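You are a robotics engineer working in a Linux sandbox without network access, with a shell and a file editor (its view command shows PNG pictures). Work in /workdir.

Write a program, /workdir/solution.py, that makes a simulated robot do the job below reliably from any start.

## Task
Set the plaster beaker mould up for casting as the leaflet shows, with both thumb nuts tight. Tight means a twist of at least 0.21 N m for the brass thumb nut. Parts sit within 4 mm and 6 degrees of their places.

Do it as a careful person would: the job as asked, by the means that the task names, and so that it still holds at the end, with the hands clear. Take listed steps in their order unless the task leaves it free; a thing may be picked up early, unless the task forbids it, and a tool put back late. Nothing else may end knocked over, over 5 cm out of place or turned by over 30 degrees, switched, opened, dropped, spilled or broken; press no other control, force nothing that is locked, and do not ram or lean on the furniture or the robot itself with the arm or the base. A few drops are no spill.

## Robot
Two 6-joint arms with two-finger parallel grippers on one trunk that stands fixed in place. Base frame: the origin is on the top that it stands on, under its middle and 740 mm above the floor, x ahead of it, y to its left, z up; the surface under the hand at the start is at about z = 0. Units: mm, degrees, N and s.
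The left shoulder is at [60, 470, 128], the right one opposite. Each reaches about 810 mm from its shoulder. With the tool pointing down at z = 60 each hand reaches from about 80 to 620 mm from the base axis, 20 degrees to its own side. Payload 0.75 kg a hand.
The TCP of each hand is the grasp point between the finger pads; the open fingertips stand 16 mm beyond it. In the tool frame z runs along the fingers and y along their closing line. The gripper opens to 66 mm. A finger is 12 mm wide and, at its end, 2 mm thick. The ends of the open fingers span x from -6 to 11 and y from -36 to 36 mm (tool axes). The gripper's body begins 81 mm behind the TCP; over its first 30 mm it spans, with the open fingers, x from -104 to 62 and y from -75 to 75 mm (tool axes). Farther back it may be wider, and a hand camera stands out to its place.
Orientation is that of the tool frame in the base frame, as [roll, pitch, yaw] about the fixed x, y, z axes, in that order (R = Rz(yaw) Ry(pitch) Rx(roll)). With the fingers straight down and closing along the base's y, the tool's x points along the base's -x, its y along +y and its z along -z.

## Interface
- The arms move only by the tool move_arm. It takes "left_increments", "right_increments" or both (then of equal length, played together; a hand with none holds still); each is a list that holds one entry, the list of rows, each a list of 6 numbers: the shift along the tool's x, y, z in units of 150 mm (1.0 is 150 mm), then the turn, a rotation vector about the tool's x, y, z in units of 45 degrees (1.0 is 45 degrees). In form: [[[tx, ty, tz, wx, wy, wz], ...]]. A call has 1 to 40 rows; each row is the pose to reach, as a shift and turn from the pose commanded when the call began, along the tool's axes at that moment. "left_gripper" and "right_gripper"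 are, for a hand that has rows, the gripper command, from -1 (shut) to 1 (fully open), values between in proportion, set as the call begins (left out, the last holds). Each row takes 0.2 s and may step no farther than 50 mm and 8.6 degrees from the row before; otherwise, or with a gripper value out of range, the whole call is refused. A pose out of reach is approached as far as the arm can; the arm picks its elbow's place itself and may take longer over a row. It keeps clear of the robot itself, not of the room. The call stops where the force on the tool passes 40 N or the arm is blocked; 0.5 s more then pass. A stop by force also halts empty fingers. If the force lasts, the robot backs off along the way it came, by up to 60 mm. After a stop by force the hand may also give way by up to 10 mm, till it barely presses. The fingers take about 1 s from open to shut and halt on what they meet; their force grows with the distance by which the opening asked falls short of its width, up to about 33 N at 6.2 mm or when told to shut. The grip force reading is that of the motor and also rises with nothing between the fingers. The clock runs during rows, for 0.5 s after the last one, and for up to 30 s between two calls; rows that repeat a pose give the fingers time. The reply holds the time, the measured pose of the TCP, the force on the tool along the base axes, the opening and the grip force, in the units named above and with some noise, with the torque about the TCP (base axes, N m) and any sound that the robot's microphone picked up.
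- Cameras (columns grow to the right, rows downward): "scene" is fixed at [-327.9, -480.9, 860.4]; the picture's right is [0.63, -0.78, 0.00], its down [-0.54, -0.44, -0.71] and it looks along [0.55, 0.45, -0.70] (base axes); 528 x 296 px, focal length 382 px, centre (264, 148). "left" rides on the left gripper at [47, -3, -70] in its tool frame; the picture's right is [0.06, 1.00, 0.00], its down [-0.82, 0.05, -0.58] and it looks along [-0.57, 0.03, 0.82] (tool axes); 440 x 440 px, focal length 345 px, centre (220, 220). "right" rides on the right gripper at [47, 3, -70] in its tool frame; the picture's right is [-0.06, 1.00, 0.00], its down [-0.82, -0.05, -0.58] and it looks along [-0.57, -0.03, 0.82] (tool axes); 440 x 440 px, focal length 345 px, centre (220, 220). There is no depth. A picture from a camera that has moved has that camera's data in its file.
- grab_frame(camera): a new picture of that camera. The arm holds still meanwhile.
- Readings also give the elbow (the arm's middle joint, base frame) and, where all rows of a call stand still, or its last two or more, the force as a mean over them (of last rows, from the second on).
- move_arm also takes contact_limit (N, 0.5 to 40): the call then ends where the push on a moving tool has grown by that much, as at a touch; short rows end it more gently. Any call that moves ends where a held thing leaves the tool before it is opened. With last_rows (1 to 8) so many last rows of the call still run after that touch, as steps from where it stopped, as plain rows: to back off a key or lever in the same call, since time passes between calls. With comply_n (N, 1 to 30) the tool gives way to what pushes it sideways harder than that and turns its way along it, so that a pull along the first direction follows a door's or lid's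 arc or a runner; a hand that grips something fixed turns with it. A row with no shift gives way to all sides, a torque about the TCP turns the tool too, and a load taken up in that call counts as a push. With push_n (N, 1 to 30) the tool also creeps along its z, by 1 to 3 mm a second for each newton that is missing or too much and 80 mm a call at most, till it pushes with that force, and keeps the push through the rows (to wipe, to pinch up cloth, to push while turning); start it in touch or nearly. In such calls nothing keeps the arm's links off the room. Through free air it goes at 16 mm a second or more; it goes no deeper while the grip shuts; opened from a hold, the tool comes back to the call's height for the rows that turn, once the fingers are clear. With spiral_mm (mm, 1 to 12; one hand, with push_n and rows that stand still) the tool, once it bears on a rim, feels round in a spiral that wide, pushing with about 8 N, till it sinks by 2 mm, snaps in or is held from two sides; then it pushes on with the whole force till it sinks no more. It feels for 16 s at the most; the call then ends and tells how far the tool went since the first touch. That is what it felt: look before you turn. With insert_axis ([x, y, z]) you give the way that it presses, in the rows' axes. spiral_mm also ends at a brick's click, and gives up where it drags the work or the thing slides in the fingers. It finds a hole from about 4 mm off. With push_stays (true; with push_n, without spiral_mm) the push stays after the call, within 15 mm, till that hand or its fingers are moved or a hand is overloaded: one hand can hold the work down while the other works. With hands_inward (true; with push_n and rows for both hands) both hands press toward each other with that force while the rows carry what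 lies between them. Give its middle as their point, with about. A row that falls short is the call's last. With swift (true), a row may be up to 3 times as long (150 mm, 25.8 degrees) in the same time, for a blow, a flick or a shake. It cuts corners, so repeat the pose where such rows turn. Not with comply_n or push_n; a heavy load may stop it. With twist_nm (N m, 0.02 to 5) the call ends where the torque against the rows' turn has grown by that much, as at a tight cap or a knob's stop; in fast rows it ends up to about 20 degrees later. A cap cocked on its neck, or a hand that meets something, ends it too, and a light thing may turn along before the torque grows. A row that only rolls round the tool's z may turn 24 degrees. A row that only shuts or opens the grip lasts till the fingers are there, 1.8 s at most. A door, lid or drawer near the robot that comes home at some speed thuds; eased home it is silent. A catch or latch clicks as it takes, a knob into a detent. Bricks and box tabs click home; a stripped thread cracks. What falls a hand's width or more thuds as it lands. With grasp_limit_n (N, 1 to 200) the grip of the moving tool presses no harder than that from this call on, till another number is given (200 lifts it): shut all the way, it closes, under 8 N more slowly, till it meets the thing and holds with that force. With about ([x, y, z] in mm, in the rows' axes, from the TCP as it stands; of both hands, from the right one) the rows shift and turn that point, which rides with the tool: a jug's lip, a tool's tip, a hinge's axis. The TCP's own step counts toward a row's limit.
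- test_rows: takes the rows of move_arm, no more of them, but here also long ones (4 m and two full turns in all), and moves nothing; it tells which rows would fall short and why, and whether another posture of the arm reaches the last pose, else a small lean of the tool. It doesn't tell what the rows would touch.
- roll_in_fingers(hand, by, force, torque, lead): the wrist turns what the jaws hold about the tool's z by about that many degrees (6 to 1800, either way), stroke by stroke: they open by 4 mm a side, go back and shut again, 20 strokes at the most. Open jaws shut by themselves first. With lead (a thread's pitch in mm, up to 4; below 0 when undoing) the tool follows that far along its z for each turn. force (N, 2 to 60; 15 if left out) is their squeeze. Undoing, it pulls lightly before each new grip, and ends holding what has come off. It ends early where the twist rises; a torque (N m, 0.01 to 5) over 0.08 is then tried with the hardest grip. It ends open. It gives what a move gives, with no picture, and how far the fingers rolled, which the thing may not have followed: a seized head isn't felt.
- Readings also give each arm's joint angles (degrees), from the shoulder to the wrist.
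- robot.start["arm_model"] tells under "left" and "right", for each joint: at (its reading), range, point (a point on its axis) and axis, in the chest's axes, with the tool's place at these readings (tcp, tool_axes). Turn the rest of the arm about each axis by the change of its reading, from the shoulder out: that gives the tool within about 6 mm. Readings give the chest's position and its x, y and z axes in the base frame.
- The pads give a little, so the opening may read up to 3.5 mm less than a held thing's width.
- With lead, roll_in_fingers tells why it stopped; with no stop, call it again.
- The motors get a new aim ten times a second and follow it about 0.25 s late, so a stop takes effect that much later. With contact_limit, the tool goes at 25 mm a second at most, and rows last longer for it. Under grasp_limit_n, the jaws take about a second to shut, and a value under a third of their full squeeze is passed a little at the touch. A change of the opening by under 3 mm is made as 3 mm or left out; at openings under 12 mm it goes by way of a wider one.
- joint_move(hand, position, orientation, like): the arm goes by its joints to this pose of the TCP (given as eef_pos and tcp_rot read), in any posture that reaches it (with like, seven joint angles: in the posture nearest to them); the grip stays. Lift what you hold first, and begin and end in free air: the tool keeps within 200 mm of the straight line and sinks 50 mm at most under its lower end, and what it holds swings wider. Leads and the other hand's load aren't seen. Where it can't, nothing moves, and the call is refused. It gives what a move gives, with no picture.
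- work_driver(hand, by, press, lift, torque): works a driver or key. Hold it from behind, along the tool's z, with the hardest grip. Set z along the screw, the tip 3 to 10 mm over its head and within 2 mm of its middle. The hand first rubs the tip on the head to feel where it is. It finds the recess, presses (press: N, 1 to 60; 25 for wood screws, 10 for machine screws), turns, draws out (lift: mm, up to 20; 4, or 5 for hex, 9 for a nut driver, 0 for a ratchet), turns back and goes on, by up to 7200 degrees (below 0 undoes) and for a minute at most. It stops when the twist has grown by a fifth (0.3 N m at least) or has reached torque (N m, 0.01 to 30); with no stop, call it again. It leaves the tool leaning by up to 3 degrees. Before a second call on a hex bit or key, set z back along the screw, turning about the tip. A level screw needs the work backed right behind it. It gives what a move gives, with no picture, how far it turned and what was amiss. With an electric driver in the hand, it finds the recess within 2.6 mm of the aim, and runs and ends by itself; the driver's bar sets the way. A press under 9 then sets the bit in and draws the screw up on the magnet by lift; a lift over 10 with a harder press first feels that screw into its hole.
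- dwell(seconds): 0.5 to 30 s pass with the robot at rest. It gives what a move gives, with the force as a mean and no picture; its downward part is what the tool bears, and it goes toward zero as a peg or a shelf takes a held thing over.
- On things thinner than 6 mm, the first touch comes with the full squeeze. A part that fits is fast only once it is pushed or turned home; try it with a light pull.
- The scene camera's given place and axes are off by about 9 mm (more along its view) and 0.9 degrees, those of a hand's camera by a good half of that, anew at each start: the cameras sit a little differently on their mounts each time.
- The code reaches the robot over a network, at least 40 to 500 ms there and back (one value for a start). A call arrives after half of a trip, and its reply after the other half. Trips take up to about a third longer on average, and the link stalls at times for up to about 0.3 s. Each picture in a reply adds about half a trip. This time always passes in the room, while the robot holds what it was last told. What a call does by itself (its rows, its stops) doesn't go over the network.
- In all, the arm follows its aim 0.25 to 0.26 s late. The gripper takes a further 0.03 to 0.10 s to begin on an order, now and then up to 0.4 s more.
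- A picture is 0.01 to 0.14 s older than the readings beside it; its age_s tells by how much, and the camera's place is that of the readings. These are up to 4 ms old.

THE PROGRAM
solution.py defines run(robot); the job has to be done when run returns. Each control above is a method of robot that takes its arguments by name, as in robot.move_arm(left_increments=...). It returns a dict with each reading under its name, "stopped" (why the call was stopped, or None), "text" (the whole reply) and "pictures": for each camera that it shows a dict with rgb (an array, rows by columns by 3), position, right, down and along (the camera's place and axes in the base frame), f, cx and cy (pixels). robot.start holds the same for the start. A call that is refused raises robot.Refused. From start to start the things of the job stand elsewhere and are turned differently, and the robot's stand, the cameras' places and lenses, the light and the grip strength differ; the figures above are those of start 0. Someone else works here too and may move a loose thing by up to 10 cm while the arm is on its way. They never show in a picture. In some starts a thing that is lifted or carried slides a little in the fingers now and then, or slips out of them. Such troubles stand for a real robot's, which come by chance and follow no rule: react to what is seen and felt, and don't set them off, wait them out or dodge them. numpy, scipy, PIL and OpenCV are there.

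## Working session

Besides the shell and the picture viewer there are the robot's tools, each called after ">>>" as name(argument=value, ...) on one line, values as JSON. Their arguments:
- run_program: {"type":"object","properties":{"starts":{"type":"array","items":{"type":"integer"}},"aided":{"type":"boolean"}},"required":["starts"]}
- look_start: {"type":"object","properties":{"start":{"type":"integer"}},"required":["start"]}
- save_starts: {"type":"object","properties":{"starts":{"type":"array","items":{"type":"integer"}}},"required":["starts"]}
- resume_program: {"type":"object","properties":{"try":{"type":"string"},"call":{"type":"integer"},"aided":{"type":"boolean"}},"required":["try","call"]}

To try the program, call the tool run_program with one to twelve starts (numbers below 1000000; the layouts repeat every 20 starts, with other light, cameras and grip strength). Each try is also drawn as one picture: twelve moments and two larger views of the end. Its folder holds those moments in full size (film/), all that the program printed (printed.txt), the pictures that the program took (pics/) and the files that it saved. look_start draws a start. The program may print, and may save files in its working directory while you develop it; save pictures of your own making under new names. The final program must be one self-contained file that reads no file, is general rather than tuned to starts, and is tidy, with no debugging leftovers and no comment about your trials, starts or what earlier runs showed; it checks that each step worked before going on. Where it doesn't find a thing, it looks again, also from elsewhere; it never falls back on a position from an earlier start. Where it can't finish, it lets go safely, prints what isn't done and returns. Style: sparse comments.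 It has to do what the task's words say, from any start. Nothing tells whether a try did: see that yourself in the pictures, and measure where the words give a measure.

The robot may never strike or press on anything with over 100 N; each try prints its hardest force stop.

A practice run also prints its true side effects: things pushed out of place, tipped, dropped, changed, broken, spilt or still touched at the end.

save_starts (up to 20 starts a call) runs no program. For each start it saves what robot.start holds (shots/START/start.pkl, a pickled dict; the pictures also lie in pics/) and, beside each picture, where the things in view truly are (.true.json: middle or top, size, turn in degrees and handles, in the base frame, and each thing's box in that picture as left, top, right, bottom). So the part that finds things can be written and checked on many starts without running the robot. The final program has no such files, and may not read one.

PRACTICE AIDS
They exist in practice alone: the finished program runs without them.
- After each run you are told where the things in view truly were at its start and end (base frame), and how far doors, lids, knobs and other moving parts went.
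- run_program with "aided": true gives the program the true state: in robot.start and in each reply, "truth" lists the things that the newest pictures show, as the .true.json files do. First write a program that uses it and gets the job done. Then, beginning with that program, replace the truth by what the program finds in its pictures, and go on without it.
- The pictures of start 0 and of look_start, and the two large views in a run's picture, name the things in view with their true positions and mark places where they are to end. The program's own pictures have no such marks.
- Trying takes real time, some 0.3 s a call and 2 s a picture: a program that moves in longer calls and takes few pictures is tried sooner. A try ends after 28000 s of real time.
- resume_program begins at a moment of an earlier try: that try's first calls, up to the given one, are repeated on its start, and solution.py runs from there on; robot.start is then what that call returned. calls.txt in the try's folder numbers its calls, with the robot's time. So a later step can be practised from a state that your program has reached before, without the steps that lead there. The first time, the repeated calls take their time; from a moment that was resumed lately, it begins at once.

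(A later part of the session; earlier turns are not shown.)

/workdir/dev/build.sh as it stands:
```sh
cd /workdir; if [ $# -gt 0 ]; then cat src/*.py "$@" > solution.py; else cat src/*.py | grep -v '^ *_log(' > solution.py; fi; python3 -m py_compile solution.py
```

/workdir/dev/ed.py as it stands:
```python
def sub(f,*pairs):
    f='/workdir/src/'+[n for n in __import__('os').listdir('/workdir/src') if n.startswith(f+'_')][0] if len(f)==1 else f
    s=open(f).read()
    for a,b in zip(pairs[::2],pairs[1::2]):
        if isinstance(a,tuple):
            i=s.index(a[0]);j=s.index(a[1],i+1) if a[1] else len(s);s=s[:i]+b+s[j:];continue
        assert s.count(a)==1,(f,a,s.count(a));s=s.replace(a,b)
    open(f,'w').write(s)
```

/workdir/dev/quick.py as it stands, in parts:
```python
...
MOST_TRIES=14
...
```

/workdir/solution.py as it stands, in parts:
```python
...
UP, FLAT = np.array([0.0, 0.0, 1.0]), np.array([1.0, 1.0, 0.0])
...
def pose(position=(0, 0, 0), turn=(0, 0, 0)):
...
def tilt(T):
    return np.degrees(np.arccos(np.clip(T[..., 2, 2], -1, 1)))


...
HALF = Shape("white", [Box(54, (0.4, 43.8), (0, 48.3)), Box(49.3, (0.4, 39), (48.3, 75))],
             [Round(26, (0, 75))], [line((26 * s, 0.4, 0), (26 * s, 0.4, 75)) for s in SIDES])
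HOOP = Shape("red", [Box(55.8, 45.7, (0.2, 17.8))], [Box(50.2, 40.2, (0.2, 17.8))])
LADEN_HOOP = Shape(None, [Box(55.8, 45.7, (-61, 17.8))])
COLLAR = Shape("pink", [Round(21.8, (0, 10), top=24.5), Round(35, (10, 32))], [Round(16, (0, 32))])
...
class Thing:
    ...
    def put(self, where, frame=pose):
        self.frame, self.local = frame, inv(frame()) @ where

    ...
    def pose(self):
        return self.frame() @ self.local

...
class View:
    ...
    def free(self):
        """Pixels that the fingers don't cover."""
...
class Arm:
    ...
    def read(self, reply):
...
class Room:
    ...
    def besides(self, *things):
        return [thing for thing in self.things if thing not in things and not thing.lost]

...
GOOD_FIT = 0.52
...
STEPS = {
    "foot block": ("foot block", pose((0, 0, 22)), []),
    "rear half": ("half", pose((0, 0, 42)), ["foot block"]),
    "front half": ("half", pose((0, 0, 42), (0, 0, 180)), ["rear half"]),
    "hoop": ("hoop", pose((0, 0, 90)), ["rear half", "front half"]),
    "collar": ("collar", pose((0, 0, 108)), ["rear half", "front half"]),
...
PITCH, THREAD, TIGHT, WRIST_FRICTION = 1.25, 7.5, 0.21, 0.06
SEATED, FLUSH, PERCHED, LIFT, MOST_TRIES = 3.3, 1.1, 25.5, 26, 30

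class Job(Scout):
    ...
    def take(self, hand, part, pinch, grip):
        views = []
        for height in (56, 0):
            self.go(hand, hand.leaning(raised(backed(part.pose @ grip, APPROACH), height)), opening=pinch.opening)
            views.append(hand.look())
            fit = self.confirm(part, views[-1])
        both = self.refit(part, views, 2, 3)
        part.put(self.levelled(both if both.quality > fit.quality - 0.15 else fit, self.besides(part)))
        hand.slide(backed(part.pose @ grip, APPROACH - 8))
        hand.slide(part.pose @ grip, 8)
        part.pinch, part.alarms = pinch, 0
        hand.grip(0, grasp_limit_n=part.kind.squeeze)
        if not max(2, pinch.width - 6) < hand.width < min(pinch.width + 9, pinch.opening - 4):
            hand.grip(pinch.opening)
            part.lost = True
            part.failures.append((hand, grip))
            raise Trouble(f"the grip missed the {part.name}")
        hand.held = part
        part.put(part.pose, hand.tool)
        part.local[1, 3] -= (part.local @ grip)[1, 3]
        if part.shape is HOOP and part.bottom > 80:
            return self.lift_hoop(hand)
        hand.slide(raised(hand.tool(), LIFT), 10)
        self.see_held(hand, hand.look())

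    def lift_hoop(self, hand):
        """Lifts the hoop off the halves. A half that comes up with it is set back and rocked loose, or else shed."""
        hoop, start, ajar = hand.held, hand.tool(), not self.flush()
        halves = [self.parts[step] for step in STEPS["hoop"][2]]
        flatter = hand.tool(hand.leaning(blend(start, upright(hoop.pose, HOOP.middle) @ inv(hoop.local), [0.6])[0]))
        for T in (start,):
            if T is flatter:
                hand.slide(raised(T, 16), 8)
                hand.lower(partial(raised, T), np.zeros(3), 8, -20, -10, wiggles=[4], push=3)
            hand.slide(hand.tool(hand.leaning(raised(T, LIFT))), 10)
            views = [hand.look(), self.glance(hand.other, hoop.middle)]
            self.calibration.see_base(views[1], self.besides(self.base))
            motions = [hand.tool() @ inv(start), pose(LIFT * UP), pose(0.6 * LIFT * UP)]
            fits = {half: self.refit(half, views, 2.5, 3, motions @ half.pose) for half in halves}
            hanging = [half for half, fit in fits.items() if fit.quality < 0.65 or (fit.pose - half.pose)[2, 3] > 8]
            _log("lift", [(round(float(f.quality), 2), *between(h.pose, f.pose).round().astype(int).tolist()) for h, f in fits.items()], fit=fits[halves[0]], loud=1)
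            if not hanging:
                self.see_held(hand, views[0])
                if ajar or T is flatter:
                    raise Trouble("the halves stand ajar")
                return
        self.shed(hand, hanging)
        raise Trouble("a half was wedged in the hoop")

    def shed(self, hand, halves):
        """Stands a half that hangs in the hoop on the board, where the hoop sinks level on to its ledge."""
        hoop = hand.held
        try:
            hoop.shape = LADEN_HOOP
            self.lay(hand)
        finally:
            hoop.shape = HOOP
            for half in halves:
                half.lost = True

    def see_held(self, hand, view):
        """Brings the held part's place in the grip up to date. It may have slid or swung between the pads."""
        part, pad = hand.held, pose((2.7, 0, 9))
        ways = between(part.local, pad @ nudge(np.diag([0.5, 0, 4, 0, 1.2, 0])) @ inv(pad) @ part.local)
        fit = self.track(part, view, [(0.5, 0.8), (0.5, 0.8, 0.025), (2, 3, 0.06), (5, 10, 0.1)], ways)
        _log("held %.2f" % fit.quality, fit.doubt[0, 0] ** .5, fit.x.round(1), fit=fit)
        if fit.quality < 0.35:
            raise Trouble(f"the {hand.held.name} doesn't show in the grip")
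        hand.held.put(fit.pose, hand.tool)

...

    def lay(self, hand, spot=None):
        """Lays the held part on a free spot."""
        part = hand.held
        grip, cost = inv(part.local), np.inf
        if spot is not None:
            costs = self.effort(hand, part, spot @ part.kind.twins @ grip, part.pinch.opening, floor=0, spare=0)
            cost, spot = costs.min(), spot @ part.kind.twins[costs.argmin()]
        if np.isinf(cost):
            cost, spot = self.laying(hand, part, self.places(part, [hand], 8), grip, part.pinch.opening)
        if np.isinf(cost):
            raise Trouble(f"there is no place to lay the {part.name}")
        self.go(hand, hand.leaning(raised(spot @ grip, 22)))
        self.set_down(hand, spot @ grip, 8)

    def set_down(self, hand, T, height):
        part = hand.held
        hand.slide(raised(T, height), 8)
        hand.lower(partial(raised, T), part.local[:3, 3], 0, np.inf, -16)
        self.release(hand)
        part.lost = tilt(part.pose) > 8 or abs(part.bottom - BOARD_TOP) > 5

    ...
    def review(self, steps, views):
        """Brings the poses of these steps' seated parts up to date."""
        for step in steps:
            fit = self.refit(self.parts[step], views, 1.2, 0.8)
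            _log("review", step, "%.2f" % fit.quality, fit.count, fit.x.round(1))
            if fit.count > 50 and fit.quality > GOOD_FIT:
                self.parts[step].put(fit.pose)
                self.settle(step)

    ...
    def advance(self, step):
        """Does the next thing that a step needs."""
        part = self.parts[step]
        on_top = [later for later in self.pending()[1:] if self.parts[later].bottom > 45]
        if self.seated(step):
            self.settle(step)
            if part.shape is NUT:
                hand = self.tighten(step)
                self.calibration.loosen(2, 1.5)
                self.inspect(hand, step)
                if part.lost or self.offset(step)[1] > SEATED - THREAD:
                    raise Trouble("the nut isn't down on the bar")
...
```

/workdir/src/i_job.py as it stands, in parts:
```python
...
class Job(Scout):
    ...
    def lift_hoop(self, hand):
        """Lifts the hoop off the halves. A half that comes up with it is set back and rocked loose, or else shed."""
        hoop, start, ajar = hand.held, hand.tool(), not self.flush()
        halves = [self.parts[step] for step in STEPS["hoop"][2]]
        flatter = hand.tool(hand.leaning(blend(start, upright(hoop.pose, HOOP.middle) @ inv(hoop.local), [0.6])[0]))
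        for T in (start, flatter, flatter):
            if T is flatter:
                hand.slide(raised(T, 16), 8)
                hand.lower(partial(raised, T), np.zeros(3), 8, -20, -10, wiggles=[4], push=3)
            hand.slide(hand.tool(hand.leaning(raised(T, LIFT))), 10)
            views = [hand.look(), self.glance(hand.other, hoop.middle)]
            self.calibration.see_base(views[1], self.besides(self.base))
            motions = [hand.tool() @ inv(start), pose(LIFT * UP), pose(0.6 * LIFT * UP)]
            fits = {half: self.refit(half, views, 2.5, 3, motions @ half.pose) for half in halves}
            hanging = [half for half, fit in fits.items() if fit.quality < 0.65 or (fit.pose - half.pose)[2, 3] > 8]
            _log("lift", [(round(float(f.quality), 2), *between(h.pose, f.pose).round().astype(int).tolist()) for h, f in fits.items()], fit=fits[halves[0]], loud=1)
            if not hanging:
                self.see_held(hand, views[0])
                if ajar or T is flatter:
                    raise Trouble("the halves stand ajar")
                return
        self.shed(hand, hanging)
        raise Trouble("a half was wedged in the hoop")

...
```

>>> resume_program(try="064_start268", call=169)

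```text
start 268: the program ran to its end; ended at 1414 s after 539 calls; force stops 1, the hardest at 59 N; side effects: none; picture: runs/076_start268/film.png
truly, at the start (base frame, mm): mould clamp base middle [321.0, 50.0, 101.0], turned -112.0 degrees; plaster foot block middle [467.0, 331.0, 29.0], turned 88.0 degrees; plaster mould half middle [358.0, 283.0, 50.0], turned 99.0 degrees; plaster mould half middle [225.0, 286.0, 50.0], turned 84.0 degrees; mould hoop middle [495.0, -313.0, 21.0], turned 127.0 degrees; plaster pouring collar middle [475.0, 150.0, 28.0], turned -90.0 degrees; wooden clamp bar middle [304.0, -260.0, 18.0], turned -35.0 degrees; slip funnel middle [498.0, -51.0, 39.0], turned 76.0 degrees; brass thumb nut middle [502.0, 66.0, 21.0], turned -118.0 degrees; brass thumb nut middle [392.0, -405.0, 13.0], turned 57.0 degrees; mould board middle [375.0, -25.0, 6.0], turned -90.0 degrees; wooden funnel ring middle [465.0, -200.0, 24.0], turned -90.0 degrees; mould leaflet middle [641.0, 237.0, 133.0], turned -90.0 degrees; orange t-shirt middle [359.0, 521.0, 35.0], its own corners (two of the hem, then the upper outer ends) [[279.0, 526.0, 2.0], [356.0, 545.0, 2.0], [376.0, 421.0, 1.0], [299.0, 593.0, 3.0]], the middle of its top edge [452.0, 469.0, 2.0], 18% lying open
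truly, at the end (base frame, mm): mould clamp base middle [321.0, 50.0, 101.0], turned -112.0 degrees; plaster foot block middle [321.0, 51.0, 50.0], turned 69.0 degrees; plaster mould half middle [341.0, 43.0, 91.0], turned -111.0 degrees; plaster mould half middle [300.0, 59.0, 91.0], turned 69.0 degrees; mould hoop middle [321.0, 51.0, 111.0], turned 69.0 degrees; plaster pouring collar middle [475.0, 150.0, 28.0], turned -90.0 degrees; wooden clamp bar middle [304.0, -260.0, 18.0], turned -35.0 degrees; slip funnel middle [498.0, -51.0, 39.0], turned 76.0 degrees; brass thumb nut middle [502.0, 66.0, 21.0], turned -118.0 degrees; brass thumb nut middle [392.0, -405.0, 13.0], turned 57.0 degrees; orange t-shirt middle [359.0, 521.0, 35.0], its own corners (two of the hem, then the upper outer ends) [[279.0, 526.0, 2.0], [356.0, 545.0, 2.0], [376.0, 421.0, 1.0], [299.0, 593.0, 3.0]], the middle of its top edge [452.0, 469.0, 2.0], 18% lying open; wooden funnel ring middle [465.0, -200.0, 24.0], turned -90.0 degrees
<26 lift [(0.93, -1, 0, 21, -1, 0, 0), (0.87, 1, 0, 0, -1, -1, 0)]><45 ! a half was wedged in the hoop><91 ! there is no free way><130 found [345 220  50] 0><140 found [338 240  80] 8><140 UNDO front half><140 UNDO rear half><157 ! stopped in row 1 (left hand): the force on the tool passed its limit a><201 found [261 290  35] 90><211 found [234 340  36] 37><231 ! no grip takes the half to its place><246 found [417 289  50] 0>rear@279 p2 l1 s5|<278 room hoop><297 ! no grip takes the half to its place><312 found [262 290  35] 90><348 found [268 295  50] 0>fron@379 p2 l1 s1|<382 ! the hoop isn't where it was><397 found [432 304  22] 0>hoop@539 p2 l1 s12|The mould is set up.
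```

```bash
cd /workdir && python3 - <<'EOF'
exec(open('/workdir/dev/ed.py').read())
sub('b',"(-61, 17.8)","(-66, 17.8)")
sub('i',"def lay(self, hand, spot=None):","def lay(self, hand, spot=None, **manner):",
"self.set_down(hand, spot @ grip, 8)","self.set_down(hand, spot @ grip, 8, **manner)",
"def set_down(self, hand, T, height):","def set_down(self, hand, T, height, until=-16, **manner):",
"np.inf, -16)","np.inf, until, **manner)",
("    def shed(","    def see_held("),
'''    def shed(self, hand, halves):
        """Stands a half that hangs in the hoop on the board, and slowly presses the hoop down till it comes free."""
        hoop = hand.held
        hoop.failures.append((hand, inv(hoop.local)))
        try:
            hoop.shape = LADEN_HOOP
            self.lay(hand, until=-70, push=12)
        finally:
            hoop.shape = HOOP
            for half in halves:
                half.put(pose(hoop.middle * FLAT))
                half.lost = True

''',
"if part.shape is HOOP and part.bottom > 80:","if part.shape is HOOP and part.bottom > ALOFT:",
"self.parts[later].bottom > 45]","self.parts[later].bottom > ALOFT]",
"SEATED, FLUSH, PERCHED, LIFT, MOST_TRIES = 3.3, 1.1, 25.5, 26, 30","SEATED, FLUSH, PERCHED, ALOFT, LIFT, MOST_TRIES = 3.3, 1.1, 25.5, 45, 26, 30",
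'''halves = [self.parts[step] for step in STEPS["hoop"][2]]
        flatter''','''halves = [half for half in self.besides() if half.shape is HALF and norm(half.middle - hoop.middle) < 90]
        flatter''',
)
EOF
python3 dev/quick.py dev/s268.pkl pass; sed -i 's/for T in (start, flatter, flatter):/for T in (start,):/' solution.py
```

```text
(no output)
```

>>> resume_program(try="064_start268", call=169)

```text
start 268: the program ran to its end; ended at 1255 s after 451 calls; force stops 0; side effects: none; picture: runs/077_start268/film.png
truly, at the start (base frame, mm): mould clamp base middle [321.0, 50.0, 101.0], turned -112.0 degrees; plaster foot block middle [467.0, 331.0, 29.0], turned 88.0 degrees; plaster mould half middle [358.0, 283.0, 50.0], turned 99.0 degrees; plaster mould half middle [225.0, 286.0, 50.0], turned 84.0 degrees; mould hoop middle [495.0, -313.0, 21.0], turned 127.0 degrees; plaster pouring collar middle [475.0, 150.0, 28.0], turned -90.0 degrees; wooden clamp bar middle [304.0, -260.0, 18.0], turned -35.0 degrees; slip funnel middle [498.0, -51.0, 39.0], turned 76.0 degrees; brass thumb nut middle [502.0, 66.0, 21.0], turned -118.0 degrees; brass thumb nut middle [392.0, -405.0, 13.0], turned 57.0 degrees; mould board middle [375.0, -25.0, 6.0], turned -90.0 degrees; wooden funnel ring middle [465.0, -200.0, 24.0], turned -90.0 degrees; mould leaflet middle [641.0, 237.0, 133.0], turned -90.0 degrees; orange t-shirt middle [359.0, 521.0, 35.0], its own corners (two of the hem, then the upper outer ends) [[279.0, 526.0, 2.0], [356.0, 545.0, 2.0], [376.0, 421.0, 1.0], [299.0, 593.0, 3.0]], the middle of its top edge [452.0, 469.0, 2.0], 18% lying open
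truly, at the end (base frame, mm): mould clamp base middle [321.0, 50.0, 101.0], turned -112.0 degrees; plaster foot block middle [321.0, 51.0, 50.0], turned 68.0 degrees; plaster mould half middle [342.0, 43.0, 91.0], turned -112.0 degrees; plaster mould half middle [301.0, 60.0, 91.0], turned 68.0 degrees; mould hoop middle [321.0, 51.0, 111.0], turned 68.0 degrees; plaster pouring collar middle [475.0, 150.0, 28.0], turned -90.0 degrees; wooden clamp bar middle [304.0, -260.0, 18.0], turned -35.0 degrees; slip funnel middle [498.0, -51.0, 39.0], turned 76.0 degrees; brass thumb nut middle [502.0, 66.0, 21.0], turned -118.0 degrees; brass thumb nut middle [392.0, -405.0, 13.0], turned 57.0 degrees; orange t-shirt middle [362.0, 525.0, 34.0], its own corners (two of the hem, then the upper outer ends) [[279.0, 526.0, 2.0], [356.0, 545.0, 1.0], [377.0, 422.0, 1.0], [299.0, 593.0, 3.0]], the middle of its top edge [452.0, 469.0, 2.0], 18% lying open; wooden funnel ring middle [465.0, -200.0, 24.0], turned -90.0 degrees
<26 lift [(0.91, -1, 0, 20, -1, 0, 0), (0.91, 1, 1, -1, 0, 0, -1)]><64 ! a half was wedged in the hoop><80 found [417 283  35] 89><91 found [416 339  35] 37><91 UNDO front half><91 UNDO rear half><111 room hoop><129 ! no grip takes the half to its place><144 found [252 245  50] 0><154 found [388 212  44] 31>rear@187 p2 l1 s3|<186 ! no grip takes the half to its place><230 found [414 270  34] 90><267 found [294 320  51] 0><271 ! the half isn't where it was><285 found [323 274  50] 0>fron@318 p3 l1 s1|<319 ! the hoop isn't where it was><334 found [329 382  18] 7>hoop@451 p2 l1 s10|The mould is set up.
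```

```bash
cd /workdir; python3 dev/log.py 077_start268 112 130; grep -n "held" runs/077_start268/log.txt | sed -n 1,6p; python3 dev/show.py 077_start268 112 156 -q -z .55 -c 5; cat dev/monte.py
```

```text
112 l swing/travel [250.4 257.  124.9] t7 F [ 0.9 -0.5 -4. ] Tz -0.01 w 34.6 0.2  
113 l swing/travel [468.3 379.9 123. ] t24 F [-6.1 -0.1  0. ] Tz -0.06 w 22.4 0.0  
114 pic
115 l swing/travel [468.4 380.2  67.7] t25 F [ 1.8 -0.1  3.1] Tz -0.12 w 22.4 0.0  
116 pic
117 l slide/take [468.8 375.3  64.7] t21 F [-6.1 -0.2  0.5] Tz -0.03 w 22.4 0.1  
118 l slide/take [467.7 366.3  40.5] t21 F [1.4 0.7 1.9] Tz -0.11 w 22.4 0.0  
119 l grip/take [467.6 365.7  40.5] t21 F [ 2.2 -0.6  2.6] Tz 0.0 w 4.9 26.9  
120 l grip/take [467.6 365.7  40.5] t21 F [ 1.8 -0.2  2. ] Tz -0.01 w 4.9 27.1  
121 l slide/take [466.3 365.9  68.4] t21 F [-0.5  0.2 -5.3] Tz 0.09 w 4.9 27.4  
122 pic
123 l swing/travel [441.5 200.   76.5] t21 F [-1.4 -3.1 11.4] Tz 0.05 w 5.3 27.0  
124 l slide/set_down [442.1 198.6  72.4] t20 F [-5.8  0.2 21. ] Tz 0.1 w 5.3 27.0  
125 l lower/set_down [443.1 197.6  71.9] t20 F [-4.5 -3.3 25.6] Tz 0.12 w 5.7 27.0  
126 l lower/set_down [443.9 197.   71.7] t20 F [-4.7 -2.3 23.9] Tz 0.09 w 5.7 27.3  
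127 l relax/release [444.1 197.   71.9] t20 F [ 1.  -3.9  6.2] Tz 0.06 w 5.7 27.2  
128 l grip/release [444.4 197.4  72. ] t20 F [ 1.7 -1.6 -0.3] Tz 0.05 w 21.7 0.1  
129 l slide/release [437.3 190.   98.6] t20 F [ 0.3  1.1 -4. ] Tz -0.07 w 21.7 0.1  
130 l swing/travel [438.3 191.3 158.1] t20 F [-0.8  1.  -3.9] Tz -0.02 w 21.7 0.1  
21:102 held 0.90 0.5 [ 0.1  0.1  0.   0.  -0.  -0.2]
23:122 held 0.94 0.5 [ 0.3 -0.1  0.2 -0.1 -0.  -0.2]
31:165 held 0.87 0.5 [-0.2  0.2  0.3  0.1 -0.2 -0.3]
32:168 held 0.91 0.5 [-0.   0.1  0.1  0.1  0.  -0.4]
34:181 held 0.90 0.5 [-0.   0.1  0.1  0.1  0.  -0.2]
45:240 held 0.73 1.2696372264317717 [-0.5  0.4 -0.2  0.2 -0.5 -0.2]
# kinematic dry run of plan+route chains for parts dropped at random: monte.py SEED N [step]
__name__='x';exec(open('/workdir/dev/plan.py').read())
def _log(*a,**k):pass
REST_OF={'foot block':[(0,0,0)]*3+[(180,0,0)],'half':[(0,0,0),(90,0,0),(-90,0,0),(90,0,0),(-90,0,0),(0,90,0),(180,0,0)],'hoop':[(0,0,0)]*4+[(90,0,0)],'collar':[(0,0,0),(180,0,0),(90,0,0),(37,0,0)],'bar':[(0,0,0)]*4+[(90,0,0)],'nut':[(0,0,0),(180,0,0),(47,0,0),(90,0,0)],'funnel':[(0,0,0),(180,0,0),(68,0,0),(68,0,0),(90,0,0)]}
def case(seed,only=None):
    g=np.random.default_rng(seed);s=int(g.integers(20));R=room_of(s);S=list(STEPS);k=int(g.integers(9))
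    if only is not None:k=only
    st=S[k];p=R.parts[st]
    ends=np.min(R.level,0)[1]-CLUTTER.hi[1]-110,np.max(R.level,0)[1]+CLUTTER.hi[1]+110;R.clutter=[Thing(CLUTTER,pose((0,y,0))) for y in ends]
    if p.lost:return
    for e in S[:k]:R.parts[e].found(R.goal(e))
    bd=np.array([t for t in truth(s) if 'board' in t['name']][0]['centre'][:2])
    turn=REST_OF[p.name][g.integers(len(REST_OF[p.name]))];a=p.middle[:2];b=R.base.pose[:2,3]
    for _ in range(100):
        place=a+(b-a)*max(0,g.uniform(-.5,1))+g.normal(0,45,2)
        T=spin(2,g.uniform(0,360))@pose(turn=turn);P=apply(T,p.shape.outer);z=12*(abs(place-bd)<(160,370)).all()
        T=pose((*(place-P.mean(0)[:2]),z-P[:,2].min()))@T
        if z==0 and (abs(apply(T,p.shape.outer)[:,:2]-bd)<(160,370)).all(1).any():T=raised(T,8)
        if R.gap(apply(T,np.vstack([p.shape.outer,p.shape.inner])),0,R.besides(p))>2:break
    else:return
    p.found(T);R.spare=2;return R,s,st,p,turn,place
def chain(R,st,p):
    txt=''
    for n in range(7):
        for h in R.hands:h.held=None;h.joints=h.posture(*REST);h.width=66
        try:
            g=R.goal(st)
            for R.spare in (2,1,0):
                try:h,pi,G,spot=R.plan(p,g);break
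                except Trouble:
                    if R.spare==0:raise
            txt+=' %s%d'%(h.side[0].upper(),p.kind.pinches.index(pi))
            for z in (56,0):q=h.leaning(raised(backed(p.pose@G,APPROACH),z));R.route(h,q);h.joints=q
            txt+='>'
            h.joints=h.solve(raised(p.pose@G,26));h.held=p;h.width=pi.width;p.put(raised(p.pose,26),h.tool)
            if spot is None:
                c=R.seating(h,p,g,G)[:,0];R.route(h,h.leaning(raised(g@p.kind.twins[c.argmin()]@G,p.kind.entry+22)));return 'ok%d'%n,txt
            q=h.leaning(raised(spot@G,22));R.route(h,q);t=tilt(spot);txt+='%d'%t
            lim={'half':32,'funnel':8,'foot block':20}.get(p.name,59)
            if 0<t<=lim:
                spot=upright(spot,(0,0,0));spot=raised(spot,12-apply(spot,p.shape.outer)[:,2].min())
            p.put(spot)
        except (Trouble,ValueError) as e:return str(e)[:14],txt
    return 'loop',txt
if len(sys.argv)>2:
  C=Counter()
  for seed in range(int(sys.argv[1]),int(sys.argv[1])+int(sys.argv[2])):
    c=case(seed,int(sys.argv[3]) if len(sys.argv)>3 else None)
    if not c:continue
    R,s,st,p,turn,place=c;r,txt=chain(R,st,p);C[r]+=1
    print(r,'|',seed,s,p.name,turn,place.round(),txt,flush=True)
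  print(C)
```

View /workdir/v/a.png

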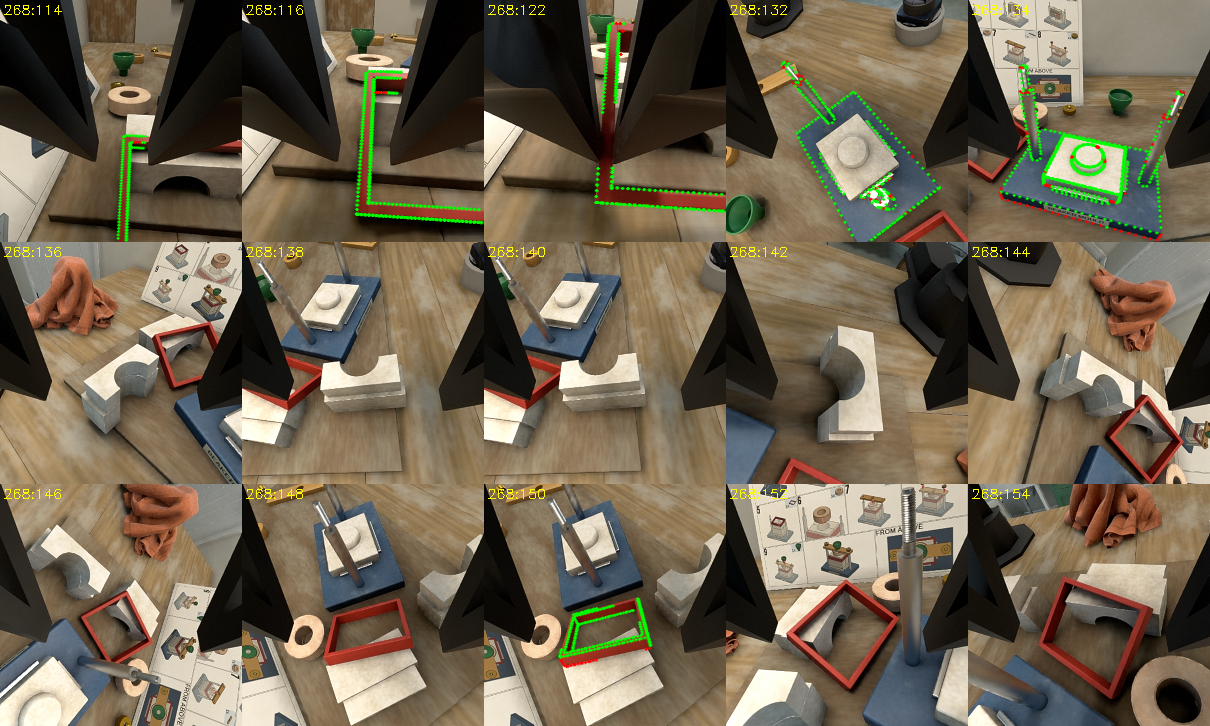

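```bash
cd /workdir && python3 - <<'EOF'
exec(open('/workdir/dev/ed.py').read())
sub('i',"if fit.count > 50 and fit.quality > GOOD_FIT:","if fit.count > 50 and fit.quality > GOOD_FIT and tilt(fit.pose) < 15:")
EOF
python3 dev/quick.py dev/s268.pkl pass; sed -i 's/for T in (start, flatter, flatter):/for T in (start,):/' solution.py; cat dev/chaos.py
```

```text
_R=np.random.default_rng()
_ORDER=["first nut","funnel","collar","second nut","hoop","bar","rear half"]
def _work(self):
    global _R
    views=self.survey();self.find_parts(views,list(self.parts.values()))
    _R=np.random.default_rng(int(abs(self.calibration.x[-1])*100));order=list(_R.permutation(_ORDER))
    for step in order*2:
        if len(_L)>620:break
        part=self.parts[step];self.dropped=0;print(step[:6],end=':')
        for k in range(7):
            self.spare=max(0,3-k//2)
            try:
                for p in self.parts.values():
                    if p.lost and p is part:
                        self.relocate(p);ts=[t for t in _L[-1][2].get('truth') or [] if p.name[:4] in t['name']]
                        t=min(ts,key=lambda t:norm(p.middle-t['centre']),default=None)
                        _log('f%d/%s e%s'%(tilt(p.pose),t and t['tilt'],t and round(norm(p.middle-t['centre']))),loud=1)
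                hand,pinch,grip,spot=self.plan(part,self.goal(step))
                if self.dropped:_log('p%d'%part.kind.pinches.index(pinch),'' if spot is None else '>%d'%tilt(spot),loud=1)
                if spot is None and self.dropped and tilt(part.pose)<5:print('OK',end='|');break
                self.take(hand,part,pinch,grip)
                if self.dropped:
                    self.lay(hand,spot)
                    if spot is None:print('OK',end='|');break
                    continue
                self.dropped=1;place=self.places(part,[hand],1)[0]
                P=pose(place+(45+part.shape.size/2)*UP,Rotation.random(4000,random_state=_R.integers(1e6)).as_rotvec(degrees=True))@pose(-part.shape.middle)
                q=hand.solve(P@inv(part.local));ok=hand.reaches(q,4)&(tilt(P@inv(part.local)@DOWN)<(50 if part.shape is HALF else 85));P,q=P[ok],q[ok]
                for i in np.argsort(-tilt(P)):
                    if self.arm_gap(hand,q[i])>15:
                        try:self.go(hand,q[i]);break
                        except Trouble:pass
                hand.grip(66);part.put(raised(part.pose,-40));hand.held,part.lost=None,True
            except Trouble as e:
                _log('!',str(e)[:40],loud=1);self.let_go();part.lost=True
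                if 'no grip' in str(e) and k>3 or 'in sight' in str(e):break
        else:print('FAIL',end='|')
        part.lost=False
    self.done=set(STEPS)
Job.work=_work
Job.goal=lambda self,step:self.base.pose@STEPS[step][1]
```

>>> resume_program(try="064_start268", call=169)

```text
start 268: the program ran to its end; ended at 1475 s after 467 calls; force stops 0; side effects: none; picture: runs/078_start268/film.png
truly, at the start (base frame, mm): mould clamp base middle [321.0, 50.0, 101.0], turned -112.0 degrees; plaster foot block middle [467.0, 331.0, 29.0], turned 88.0 degrees; plaster mould half middle [358.0, 283.0, 50.0], turned 99.0 degrees; plaster mould half middle [225.0, 286.0, 50.0], turned 84.0 degrees; mould hoop middle [495.0, -313.0, 21.0], turned 127.0 degrees; plaster pouring collar middle [475.0, 150.0, 28.0], turned -90.0 degrees; wooden clamp bar middle [304.0, -260.0, 18.0], turned -35.0 degrees; slip funnel middle [498.0, -51.0, 39.0], turned 76.0 degrees; brass thumb nut middle [502.0, 66.0, 21.0], turned -118.0 degrees; brass thumb nut middle [392.0, -405.0, 13.0], turned 57.0 degrees; mould board middle [375.0, -25.0, 6.0], turned -90.0 degrees; wooden funnel ring middle [465.0, -200.0, 24.0], turned -90.0 degrees; mould leaflet middle [641.0, 237.0, 133.0], turned -90.0 degrees; orange t-shirt middle [359.0, 521.0, 35.0], its own corners (two of the hem, then the upper outer ends) [[279.0, 526.0, 2.0], [356.0, 545.0, 2.0], [376.0, 421.0, 1.0], [299.0, 593.0, 3.0]], the middle of its top edge [452.0, 469.0, 2.0], 18% lying open
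truly, at the end (base frame, mm): mould clamp base middle [321.0, 50.0, 101.0], turned -112.0 degrees; plaster foot block middle [321.0, 51.0, 51.0], turned 68.0 degrees; plaster mould half middle [420.0, 9.0, 43.0], turned -115.0 degrees; mould hoop middle [438.0, 52.0, 56.0], turned 60.0 degrees; plaster pouring collar middle [475.0, 150.0, 28.0], turned -90.0 degrees; wooden clamp bar middle [304.0, -260.0, 18.0], turned -35.0 degrees; slip funnel middle [498.0, -51.0, 39.0], turned 76.0 degrees; brass thumb nut middle [502.0, 66.0, 21.0], turned -118.0 degrees; brass thumb nut middle [392.0, -405.0, 13.0], turned 57.0 degrees; orange t-shirt middle [359.0, 521.0, 35.0], its own corners (two of the hem, then the upper outer ends) [[279.0, 526.0, 2.0], [356.0, 545.0, 2.0], [376.0, 421.0, 1.0], [299.0, 593.0, 3.0]], the middle of its top edge [452.0, 469.0, 2.0], 18% lying open; wooden funnel ring middle [465.0, -200.0, 24.0], turned -90.0 degrees
<26 lift [(0.95, -1, 0, 20, -1, 0, 0), (0.91, 0, 1, -1, 0, 0, 0)]><57 ! slip><74 found [417 296  35] 90><84 found [417 323  52] 47><84 UNDO front half><84 UNDO rear half><138 found [487 265  50] 0>rear@169 p3 l1 s3|fron@199 p1 l1 s1|<200 ! the hoop isn't where it was><235 found [357 -80  62] 51><239 UNDO rear half><274 ! no grip takes the half to its place><320 ! the half is not in sight><368 ! the half is not in sight><413 ! the half is not in sight><428 found [578 404  75] 85><428 UNDO front half><452 ! the half isn't where it was><466 found [583 390  24] 124><466 ! no grip takes the half to its place><466 >Stopped: the rear half can't be brought home.
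Not done: rear half, front half, hoop.
```

```bash
cd /workdir; cut -c1-120 runs/078_start268/log.txt | grep -v "review" | sed -n 8,60p; python3 dev/show.py 078_start268 82 240 -q -z .45 -c 6 -s H
```

```text
84 hunt 0.90/3
84 found [417 323  52] 47
84 UNDO front half
84 UNDO rear half
94 held 0.91 0.5 [ 0.1 -0.1 -0.1 -0.1 -0.1  0.1]
104 plan left lean 6 relay 25
115 held 0.48 0.5 [-0.3  0.2  0.2  0.4  0.1 -0.3]
138 hunt 0.79/3
138 found [487 265  50] 0
138 plan left lean 0 
148 held 0.84 0.5 [ 0.   0.2  0.2  0.1  0.2 -0.4]
150 held 0.92 0.5 [-0.1  0.1  0.   0.1 -0.  -0.1]
163 held 0.92 0.5 [-0.1  0.1 -0.   0.1  0.  -0.1]
163 low [0.9 1.9] [ 0.4 -0.3  1.4 -0.8 -0.5 -0.1]
168 saw 0.84 [1.4 0.8] 
168 DONE rear half
168 plan left lean 0 
178 held 0.93 0.5 [ 0.2  0.1 -0.2  0.  -0.1  0.6]
180 held 0.90 0.5 [ 0.2  0.1 -0.2  0.1 -0.3 -0.1]
192 held 0.94 2.4359993917188114 [ 0.8  1.6 -0.8  1.4 -0.7  0.1]
192 low [0.9 0.2] [-0.6 -0.  -0.   0.1 -0.1 -0.1]
198 saw 0.88 [0.9 0.5] bulge 0.3
198 DONE front half
198 plan left lean 40 
200 ! the hoop isn't where it was
235 hunt 0.67/2
235 found [357 -80  62] 51
237 saw 0.63 [12.9  3.2] 
239 saw 0.46 [18.8  3.3] 
239 UNDO rear half
274 hunt 0.60/3
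274 ! no grip takes the half to its place
320 ! the half is not in sight
368 ! the half is not in sight
413 ! the half is not in sight
428 hunt 0.61/3
428 found [578 404  75] 85
428 UNDO front half
438 held 0.84 0.5 [-0.3  0.3  0.5  0.2 -0.3 -0.5]
448 plan left lean 24 relay 81
452 ! the half isn't where it was
466 hunt 0.79/3
466 found [583 390  24] 124
466 ! no grip takes the half to its place
466 
```

View /workdir/v/a.png

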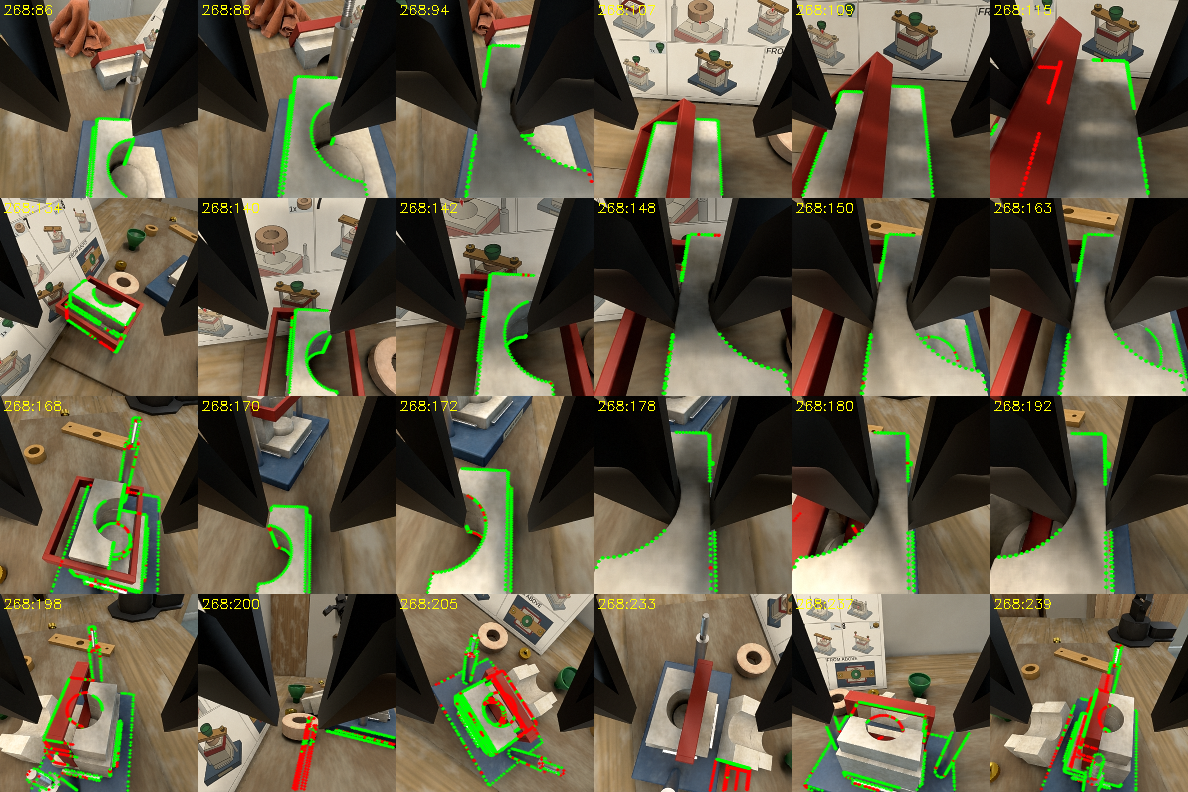

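```bash
cd /workdir && sed -n '/^def candidates/,/^class Calibration/p' src/c_vision.py; sed -n 76,94p src/b_shapes.py; cat dev/hunt.py; grep -n "^def " dev/lib.py
```

```text
    """Solids less holes. Its colour shows at the points inner, and not at the points around."""

    around = np.zeros((0, 3))

    def __init__(self, colour, solids, holes=(), lines=()):
        self.colour, self.solids, self.holes = colour, solids, holes
        self.lo, self.hi = np.min([s.lo for s in solids], 0), np.max([s.hi for s in solids], 0)
        self.middle, self.size = (self.lo + self.hi) / 2, norm(self.hi - self.lo)
        creases = np.vstack([e for s in [*solids, *holes] for e in s.edges()] + list(lines))
        _, first = np.unique(creases[:, :3].round(1), axis=0, return_index=True)
        creases = creases[np.sort(first)]
        self.creases = creases[abs(self.distance(creases[:, :3])) < 0.05]

    @cached_property
    def inner(self):
        p = np.random.default_rng(0).uniform(self.lo, self.hi, (12000, 3))
        return self.spread(p[self.distance(p) < -1], 48)

    @cached_property
# usage: hunt.py RUN step a b : any-way search on the pictures of calls a..b
exec(open('/workdir/dev/lib.py').read())
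I=[]
for run,st,a,b in zip(*[iter(sys.argv[1:])]*4):
    a,b=int(a),int(b);J=job(run,a);p=J.parts[st];p.lost=True
    V=[J.view(n) for n in range(a,b+1) if J.L[n][0]=='grab_frame'];print(run,[v.n for v in V],{(tuple(t['centre']),t['tilt']) for v in V for t in J.L[v.n][2].get('truth') or [] if p.name[:4] in t['name']})
    t=time.time();fs=search(p.shape,V,J.besides(),p.kind.turns,True);last=None
    for f in sorted(fs,key=lambda f:-f.evidence)[:12]:
        s='%.2f/%d e%d %s t%d'%(f.quality,len(f.views),round(f.evidence,-1),point(f.pose,p.shape.middle).round(),round(tilt(f.pose)))
        if s[:4]!=last:print(' ',s)
        last=s[:4]
    print(' %.0fs'%(time.time()-t));I+=[draw(v,[(p.shape,inv(v.camera)@f.pose) for f in fs[:1]],.6,str(v.n)) for v in V[:5]]
mont(I,5)
5:def draw(view,items,z=1.2,text='',crop=None):
16:def mont(ims,c=4,f='/workdir/v/a.png'):
20:def oldviews(run,s):
25:def trace(run):
34:def pic(p): return dict(p,rgb=cv2.imread(p['file'])[...,::-1])
35:def surveyed(run):
44:def truth(s): return json.load(open(f'/workdir/shots/{s%20}/pics/000_scene.true.json'))['things']
46:def kind(t): return next((k for k in NAMES if t['name'].endswith(k) or k=='foot' and 'foot' in t['name']),None)
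47:def calibrated(r):
53:def crop(v,items,c,R,n=260,text='',show=True):
62:def dims(make,d,groups,doubt=(1,1,1,.3,.3,.01),steps=(1,.5,.25)):
89:def surveyjob(run):
91:def fits(pattern,shape,tag=''):
102:def dims2(make,d,groups,doubt=(1,1,1,.2,.2,.5),steps=(1,.5,.25)):
118:def state(run,n,shape=None):
128:def _log(*a,**k):print(*a)
129:def job(run,n):
146:def rawview(run,n,width=55):
153:def rawjob(run):
```

```bash
cd /workdir && cat src/*.py | sed -n '/^def candidates/,/^# -----/p' | head -80; python3 dev/hunt.py 078_start268 "rear half" 423 428 078_start268 "rear half" 461 466 074_start268 "front half" 445 450
```

```text
def candidates(shape, views, rest, turns, most, others=(), least=0.3):
    """The poses, as turns and shifts of the pose rest, at which the shape's colour shows best."""
    poses = spin(2, np.asarray(turns, float)) @ rest
    spots = np.rint(apply(poses, np.vstack([shape.inner, shape.around])) / (CELL, CELL, 8)).astype(int)
    signs = [1] * len(shape.inner) + [-0.5] * len(shape.around)
    rim = abs(spots[..., :2]).max()
    vacant = np.ones(AREA_CELLS[::-1], np.float32)
    for other in others:
        behind = [(-12, 210 * s, 0) for s in SIDES] + [(300, 210 * s, 0) for s in SIDES]
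        outline = (apply(other.pose, behind if other.shape is LEAFLET else other.shape.inner)[:, :2] - AREA_LOW) / CELL
        cv2.fillConvexPoly(vacant, cv2.convexHull(np.int32(outline.round())), 0)
    layers = {z: np.pad(vacant * plan_view(views, shape.colour, 8 * z), rim, constant_values=0.25)
              for z in np.unique(spots[..., 2])}
    score = np.array([sum(sign * layers[z][rim + y:, rim + x:][:AREA_CELLS[1], :AREA_CELLS[0]]
                          for sign, (x, y, z) in zip(signs, spot)) for spot in spots]) / len(shape.inner)
    found = []
    while len(found) < most and score.max() > least:
        k, y, x = np.unravel_index(score.argmax(), score.shape)
        found.append((score[k, y, x], pose((*(AREA_LOW + CELL * np.array([x, y])), 0)) @ poses[k]))
        score[np.arange(k - 4, k + 5) % len(poses), max(y - 4, 0):y + 5, max(x - 4, 0):x + 5] = 0
    return found


def best_views(shape, views, T, screens, most=3):
    def worth(view):
        near = norm(view.camera[:3, 3] - T[:3, 3])
        shown = view.free[view.index(view.pixels(apply(inv(view.camera) @ T, shape.inner)))].mean()
        return shown > 0.2 and shown * len(Fit(shape, [view], T, np.ones(6), screens).samples(2000)[0]) / near

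    ranked = sorted(((worth(view), k) for k, view in enumerate(views)), reverse=True)[:most]
    return [views[k] for value, k in ranked if value > 0.3 * ranked[0][0]]


def hull(shape, views, others):
    """Over a grid of cubes, how far the views agree on the shape's colour where no other thing accounts for it."""
    cubes = np.float32(np.moveaxis(np.indices(CUBES), 0, -1) * CUBE + (*AREA_LOW, CUBE / 2))
    total, count = np.zeros((2, *CUBES), np.float32)
    for view in views:
        back, alike = np.float32(inv(view.camera)), view.colour(shape.colour)
        for other in others:
            p, covered = apply(back @ other.pose, other.shape.outer), np.zeros(alike.shape, np.uint8)
            if (p[:, 2] > 30).sum() > 2:
                cv2.fillConvexPoly(covered, cv2.convexHull(np.int32(view.pixels(p[p[:, 2] > 30]))), 1)
            if other.shape is LEAFLET or (alike * covered).sum() > 0.3 * covered.sum():
                alike[covered > 0] = np.minimum(alike[covered > 0], 0.45)
        p = cubes @ back[:3, :3].T + back[:3, 3]
        at = view.index(view.pixels(p))
        shown = view.free[at] & (p[..., 2] > 30)
        total, count = total + shown * alike[at], count + shown
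    score = total / (count + 0.7)
    for other in others:
        score[score > 0.2] *= other.shape.distance(apply(inv(other.pose), cubes[score > 0.2])) > -1
    return cubes, score


def tumbled(shape, views, others, most):
    """The poses, any way up and at any height, at which the shape's colour shows best."""
    random = np.random.default_rng(0)
    cubes, score = hull(shape, views, others)
    padded, inner = np.pad(score, 1), shape.inner - shape.middle

    def merit(T):
        at = np.clip(np.rint((apply(T, inner) - cubes[0, 0, 0]) / CUBE), -1, CUBES).astype(int) + 1
        return padded[at[..., 0], at[..., 1], at[..., 2]].mean(-1)

    odds = np.float64(score.ravel()) ** 8 + 1e-12
    T = pose(cubes.reshape(-1, 3)[random.choice(len(odds), 6000, p=odds / odds.sum())],
             Rotation.from_quat(random.normal(size=(6000, 4))).as_rotvec(degrees=True))
    T = T @ pose(-random.choice(inner, len(T)))
    T = T[np.argsort(-merit(T))[:300]]
    for size in np.geomspace(1, 0.15, 14):
        spread = size * np.repeat([shape.size / 20, 16], 3) * (np.arange(12) > 0)[:, None]
        tries = T[:, None] @ nudge(random.normal(size=(len(T), 12, 6)) * spread)
        T = tries[np.arange(len(T)), merit(tries).argmax(1)]
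    merits, T, found = merit(T), T @ pose(-shape.middle), []
    least = max(0.3, 0.75 * merits.max())
    while len(found) < most and merits.max() > least:
        found.append(T[merits.argmax()])
        merits[shape.distance(apply(inv(found[-1]) @ T, shape.outer)).max(1) < 2 + shape.size / 25] = 0
    return found
078_start268 [424, 426, 428] set()
  0.04/3 e-50 [640. 453.  32.] t91
  0.06/3 e-50 [643. 455.  34.] t90
  0.03/3 e-60 [631. 440.  50.] t0
  0.26/3 e-70 [575. 621.  62.] t174
  0.21/3 e-90 [589. 461.  23.] t96
  0.20/3 e-90 [586. 459.  46.] t175
  0.04/3 e-100 [638. 481.  48.] t177
  0.21/3 e-140 [585. 614.  65.] t99
  0.22/3 e-140 [595. 609.  60.] t20
  0.17/3 e-140 [589. 444.  43.] t18
  0.20/3 e-140 [585. 623.  55.] t9
 7s
078_start268 [462, 464, 466] set()
  0.69/1 e80 [637. 542.  50.] t2
  0.68/1 e70 [636. 540.  50.] t1
  0.51/2 e40 [612. 479.  65.] t81
  0.50/2 e40 [612. 479.  65.] t81
  0.54/1 e40 [620. 511.  54.] t12
  0.47/1 e20 [616. 502.  50.] t1
  0.41/2 e20 [619. 495.  58.] t97
  0.39/2 e10 [590. 481.  68.] t84
  0.36/2 e0 [620. 493.  32.] t175
  0.31/2 e-10 [599. 502.  45.] t173
  0.27/2 e-20 [619. 504.  31.] t95
 4s
074_start268 [446, 448, 450] set()
  0.24/3 e-80 [505. 618.  80.] t91
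  0.20/3 e-110 [594. 464.  25.] t99
  0.01/3 e-130 [640. 448.  34.] t90
  0.23/3 e-130 [558. 612.  85.] t84
  0.24/3 e-140 [547. 623.  62.] t172
  0.19/3 e-170 [523. 609.  50.] t2
  0.18/3 e-190 [520. 608.  55.] t6
  0.09/3 e-190 [509. 643.  44.] t81
  0.17/3 e-200 [524. 609.  50.] t3
  0.18/3 e-210 [514. 617.  57.] t22
  0.13/3 e-220 [533. 612.  78.] t87
 7s
```

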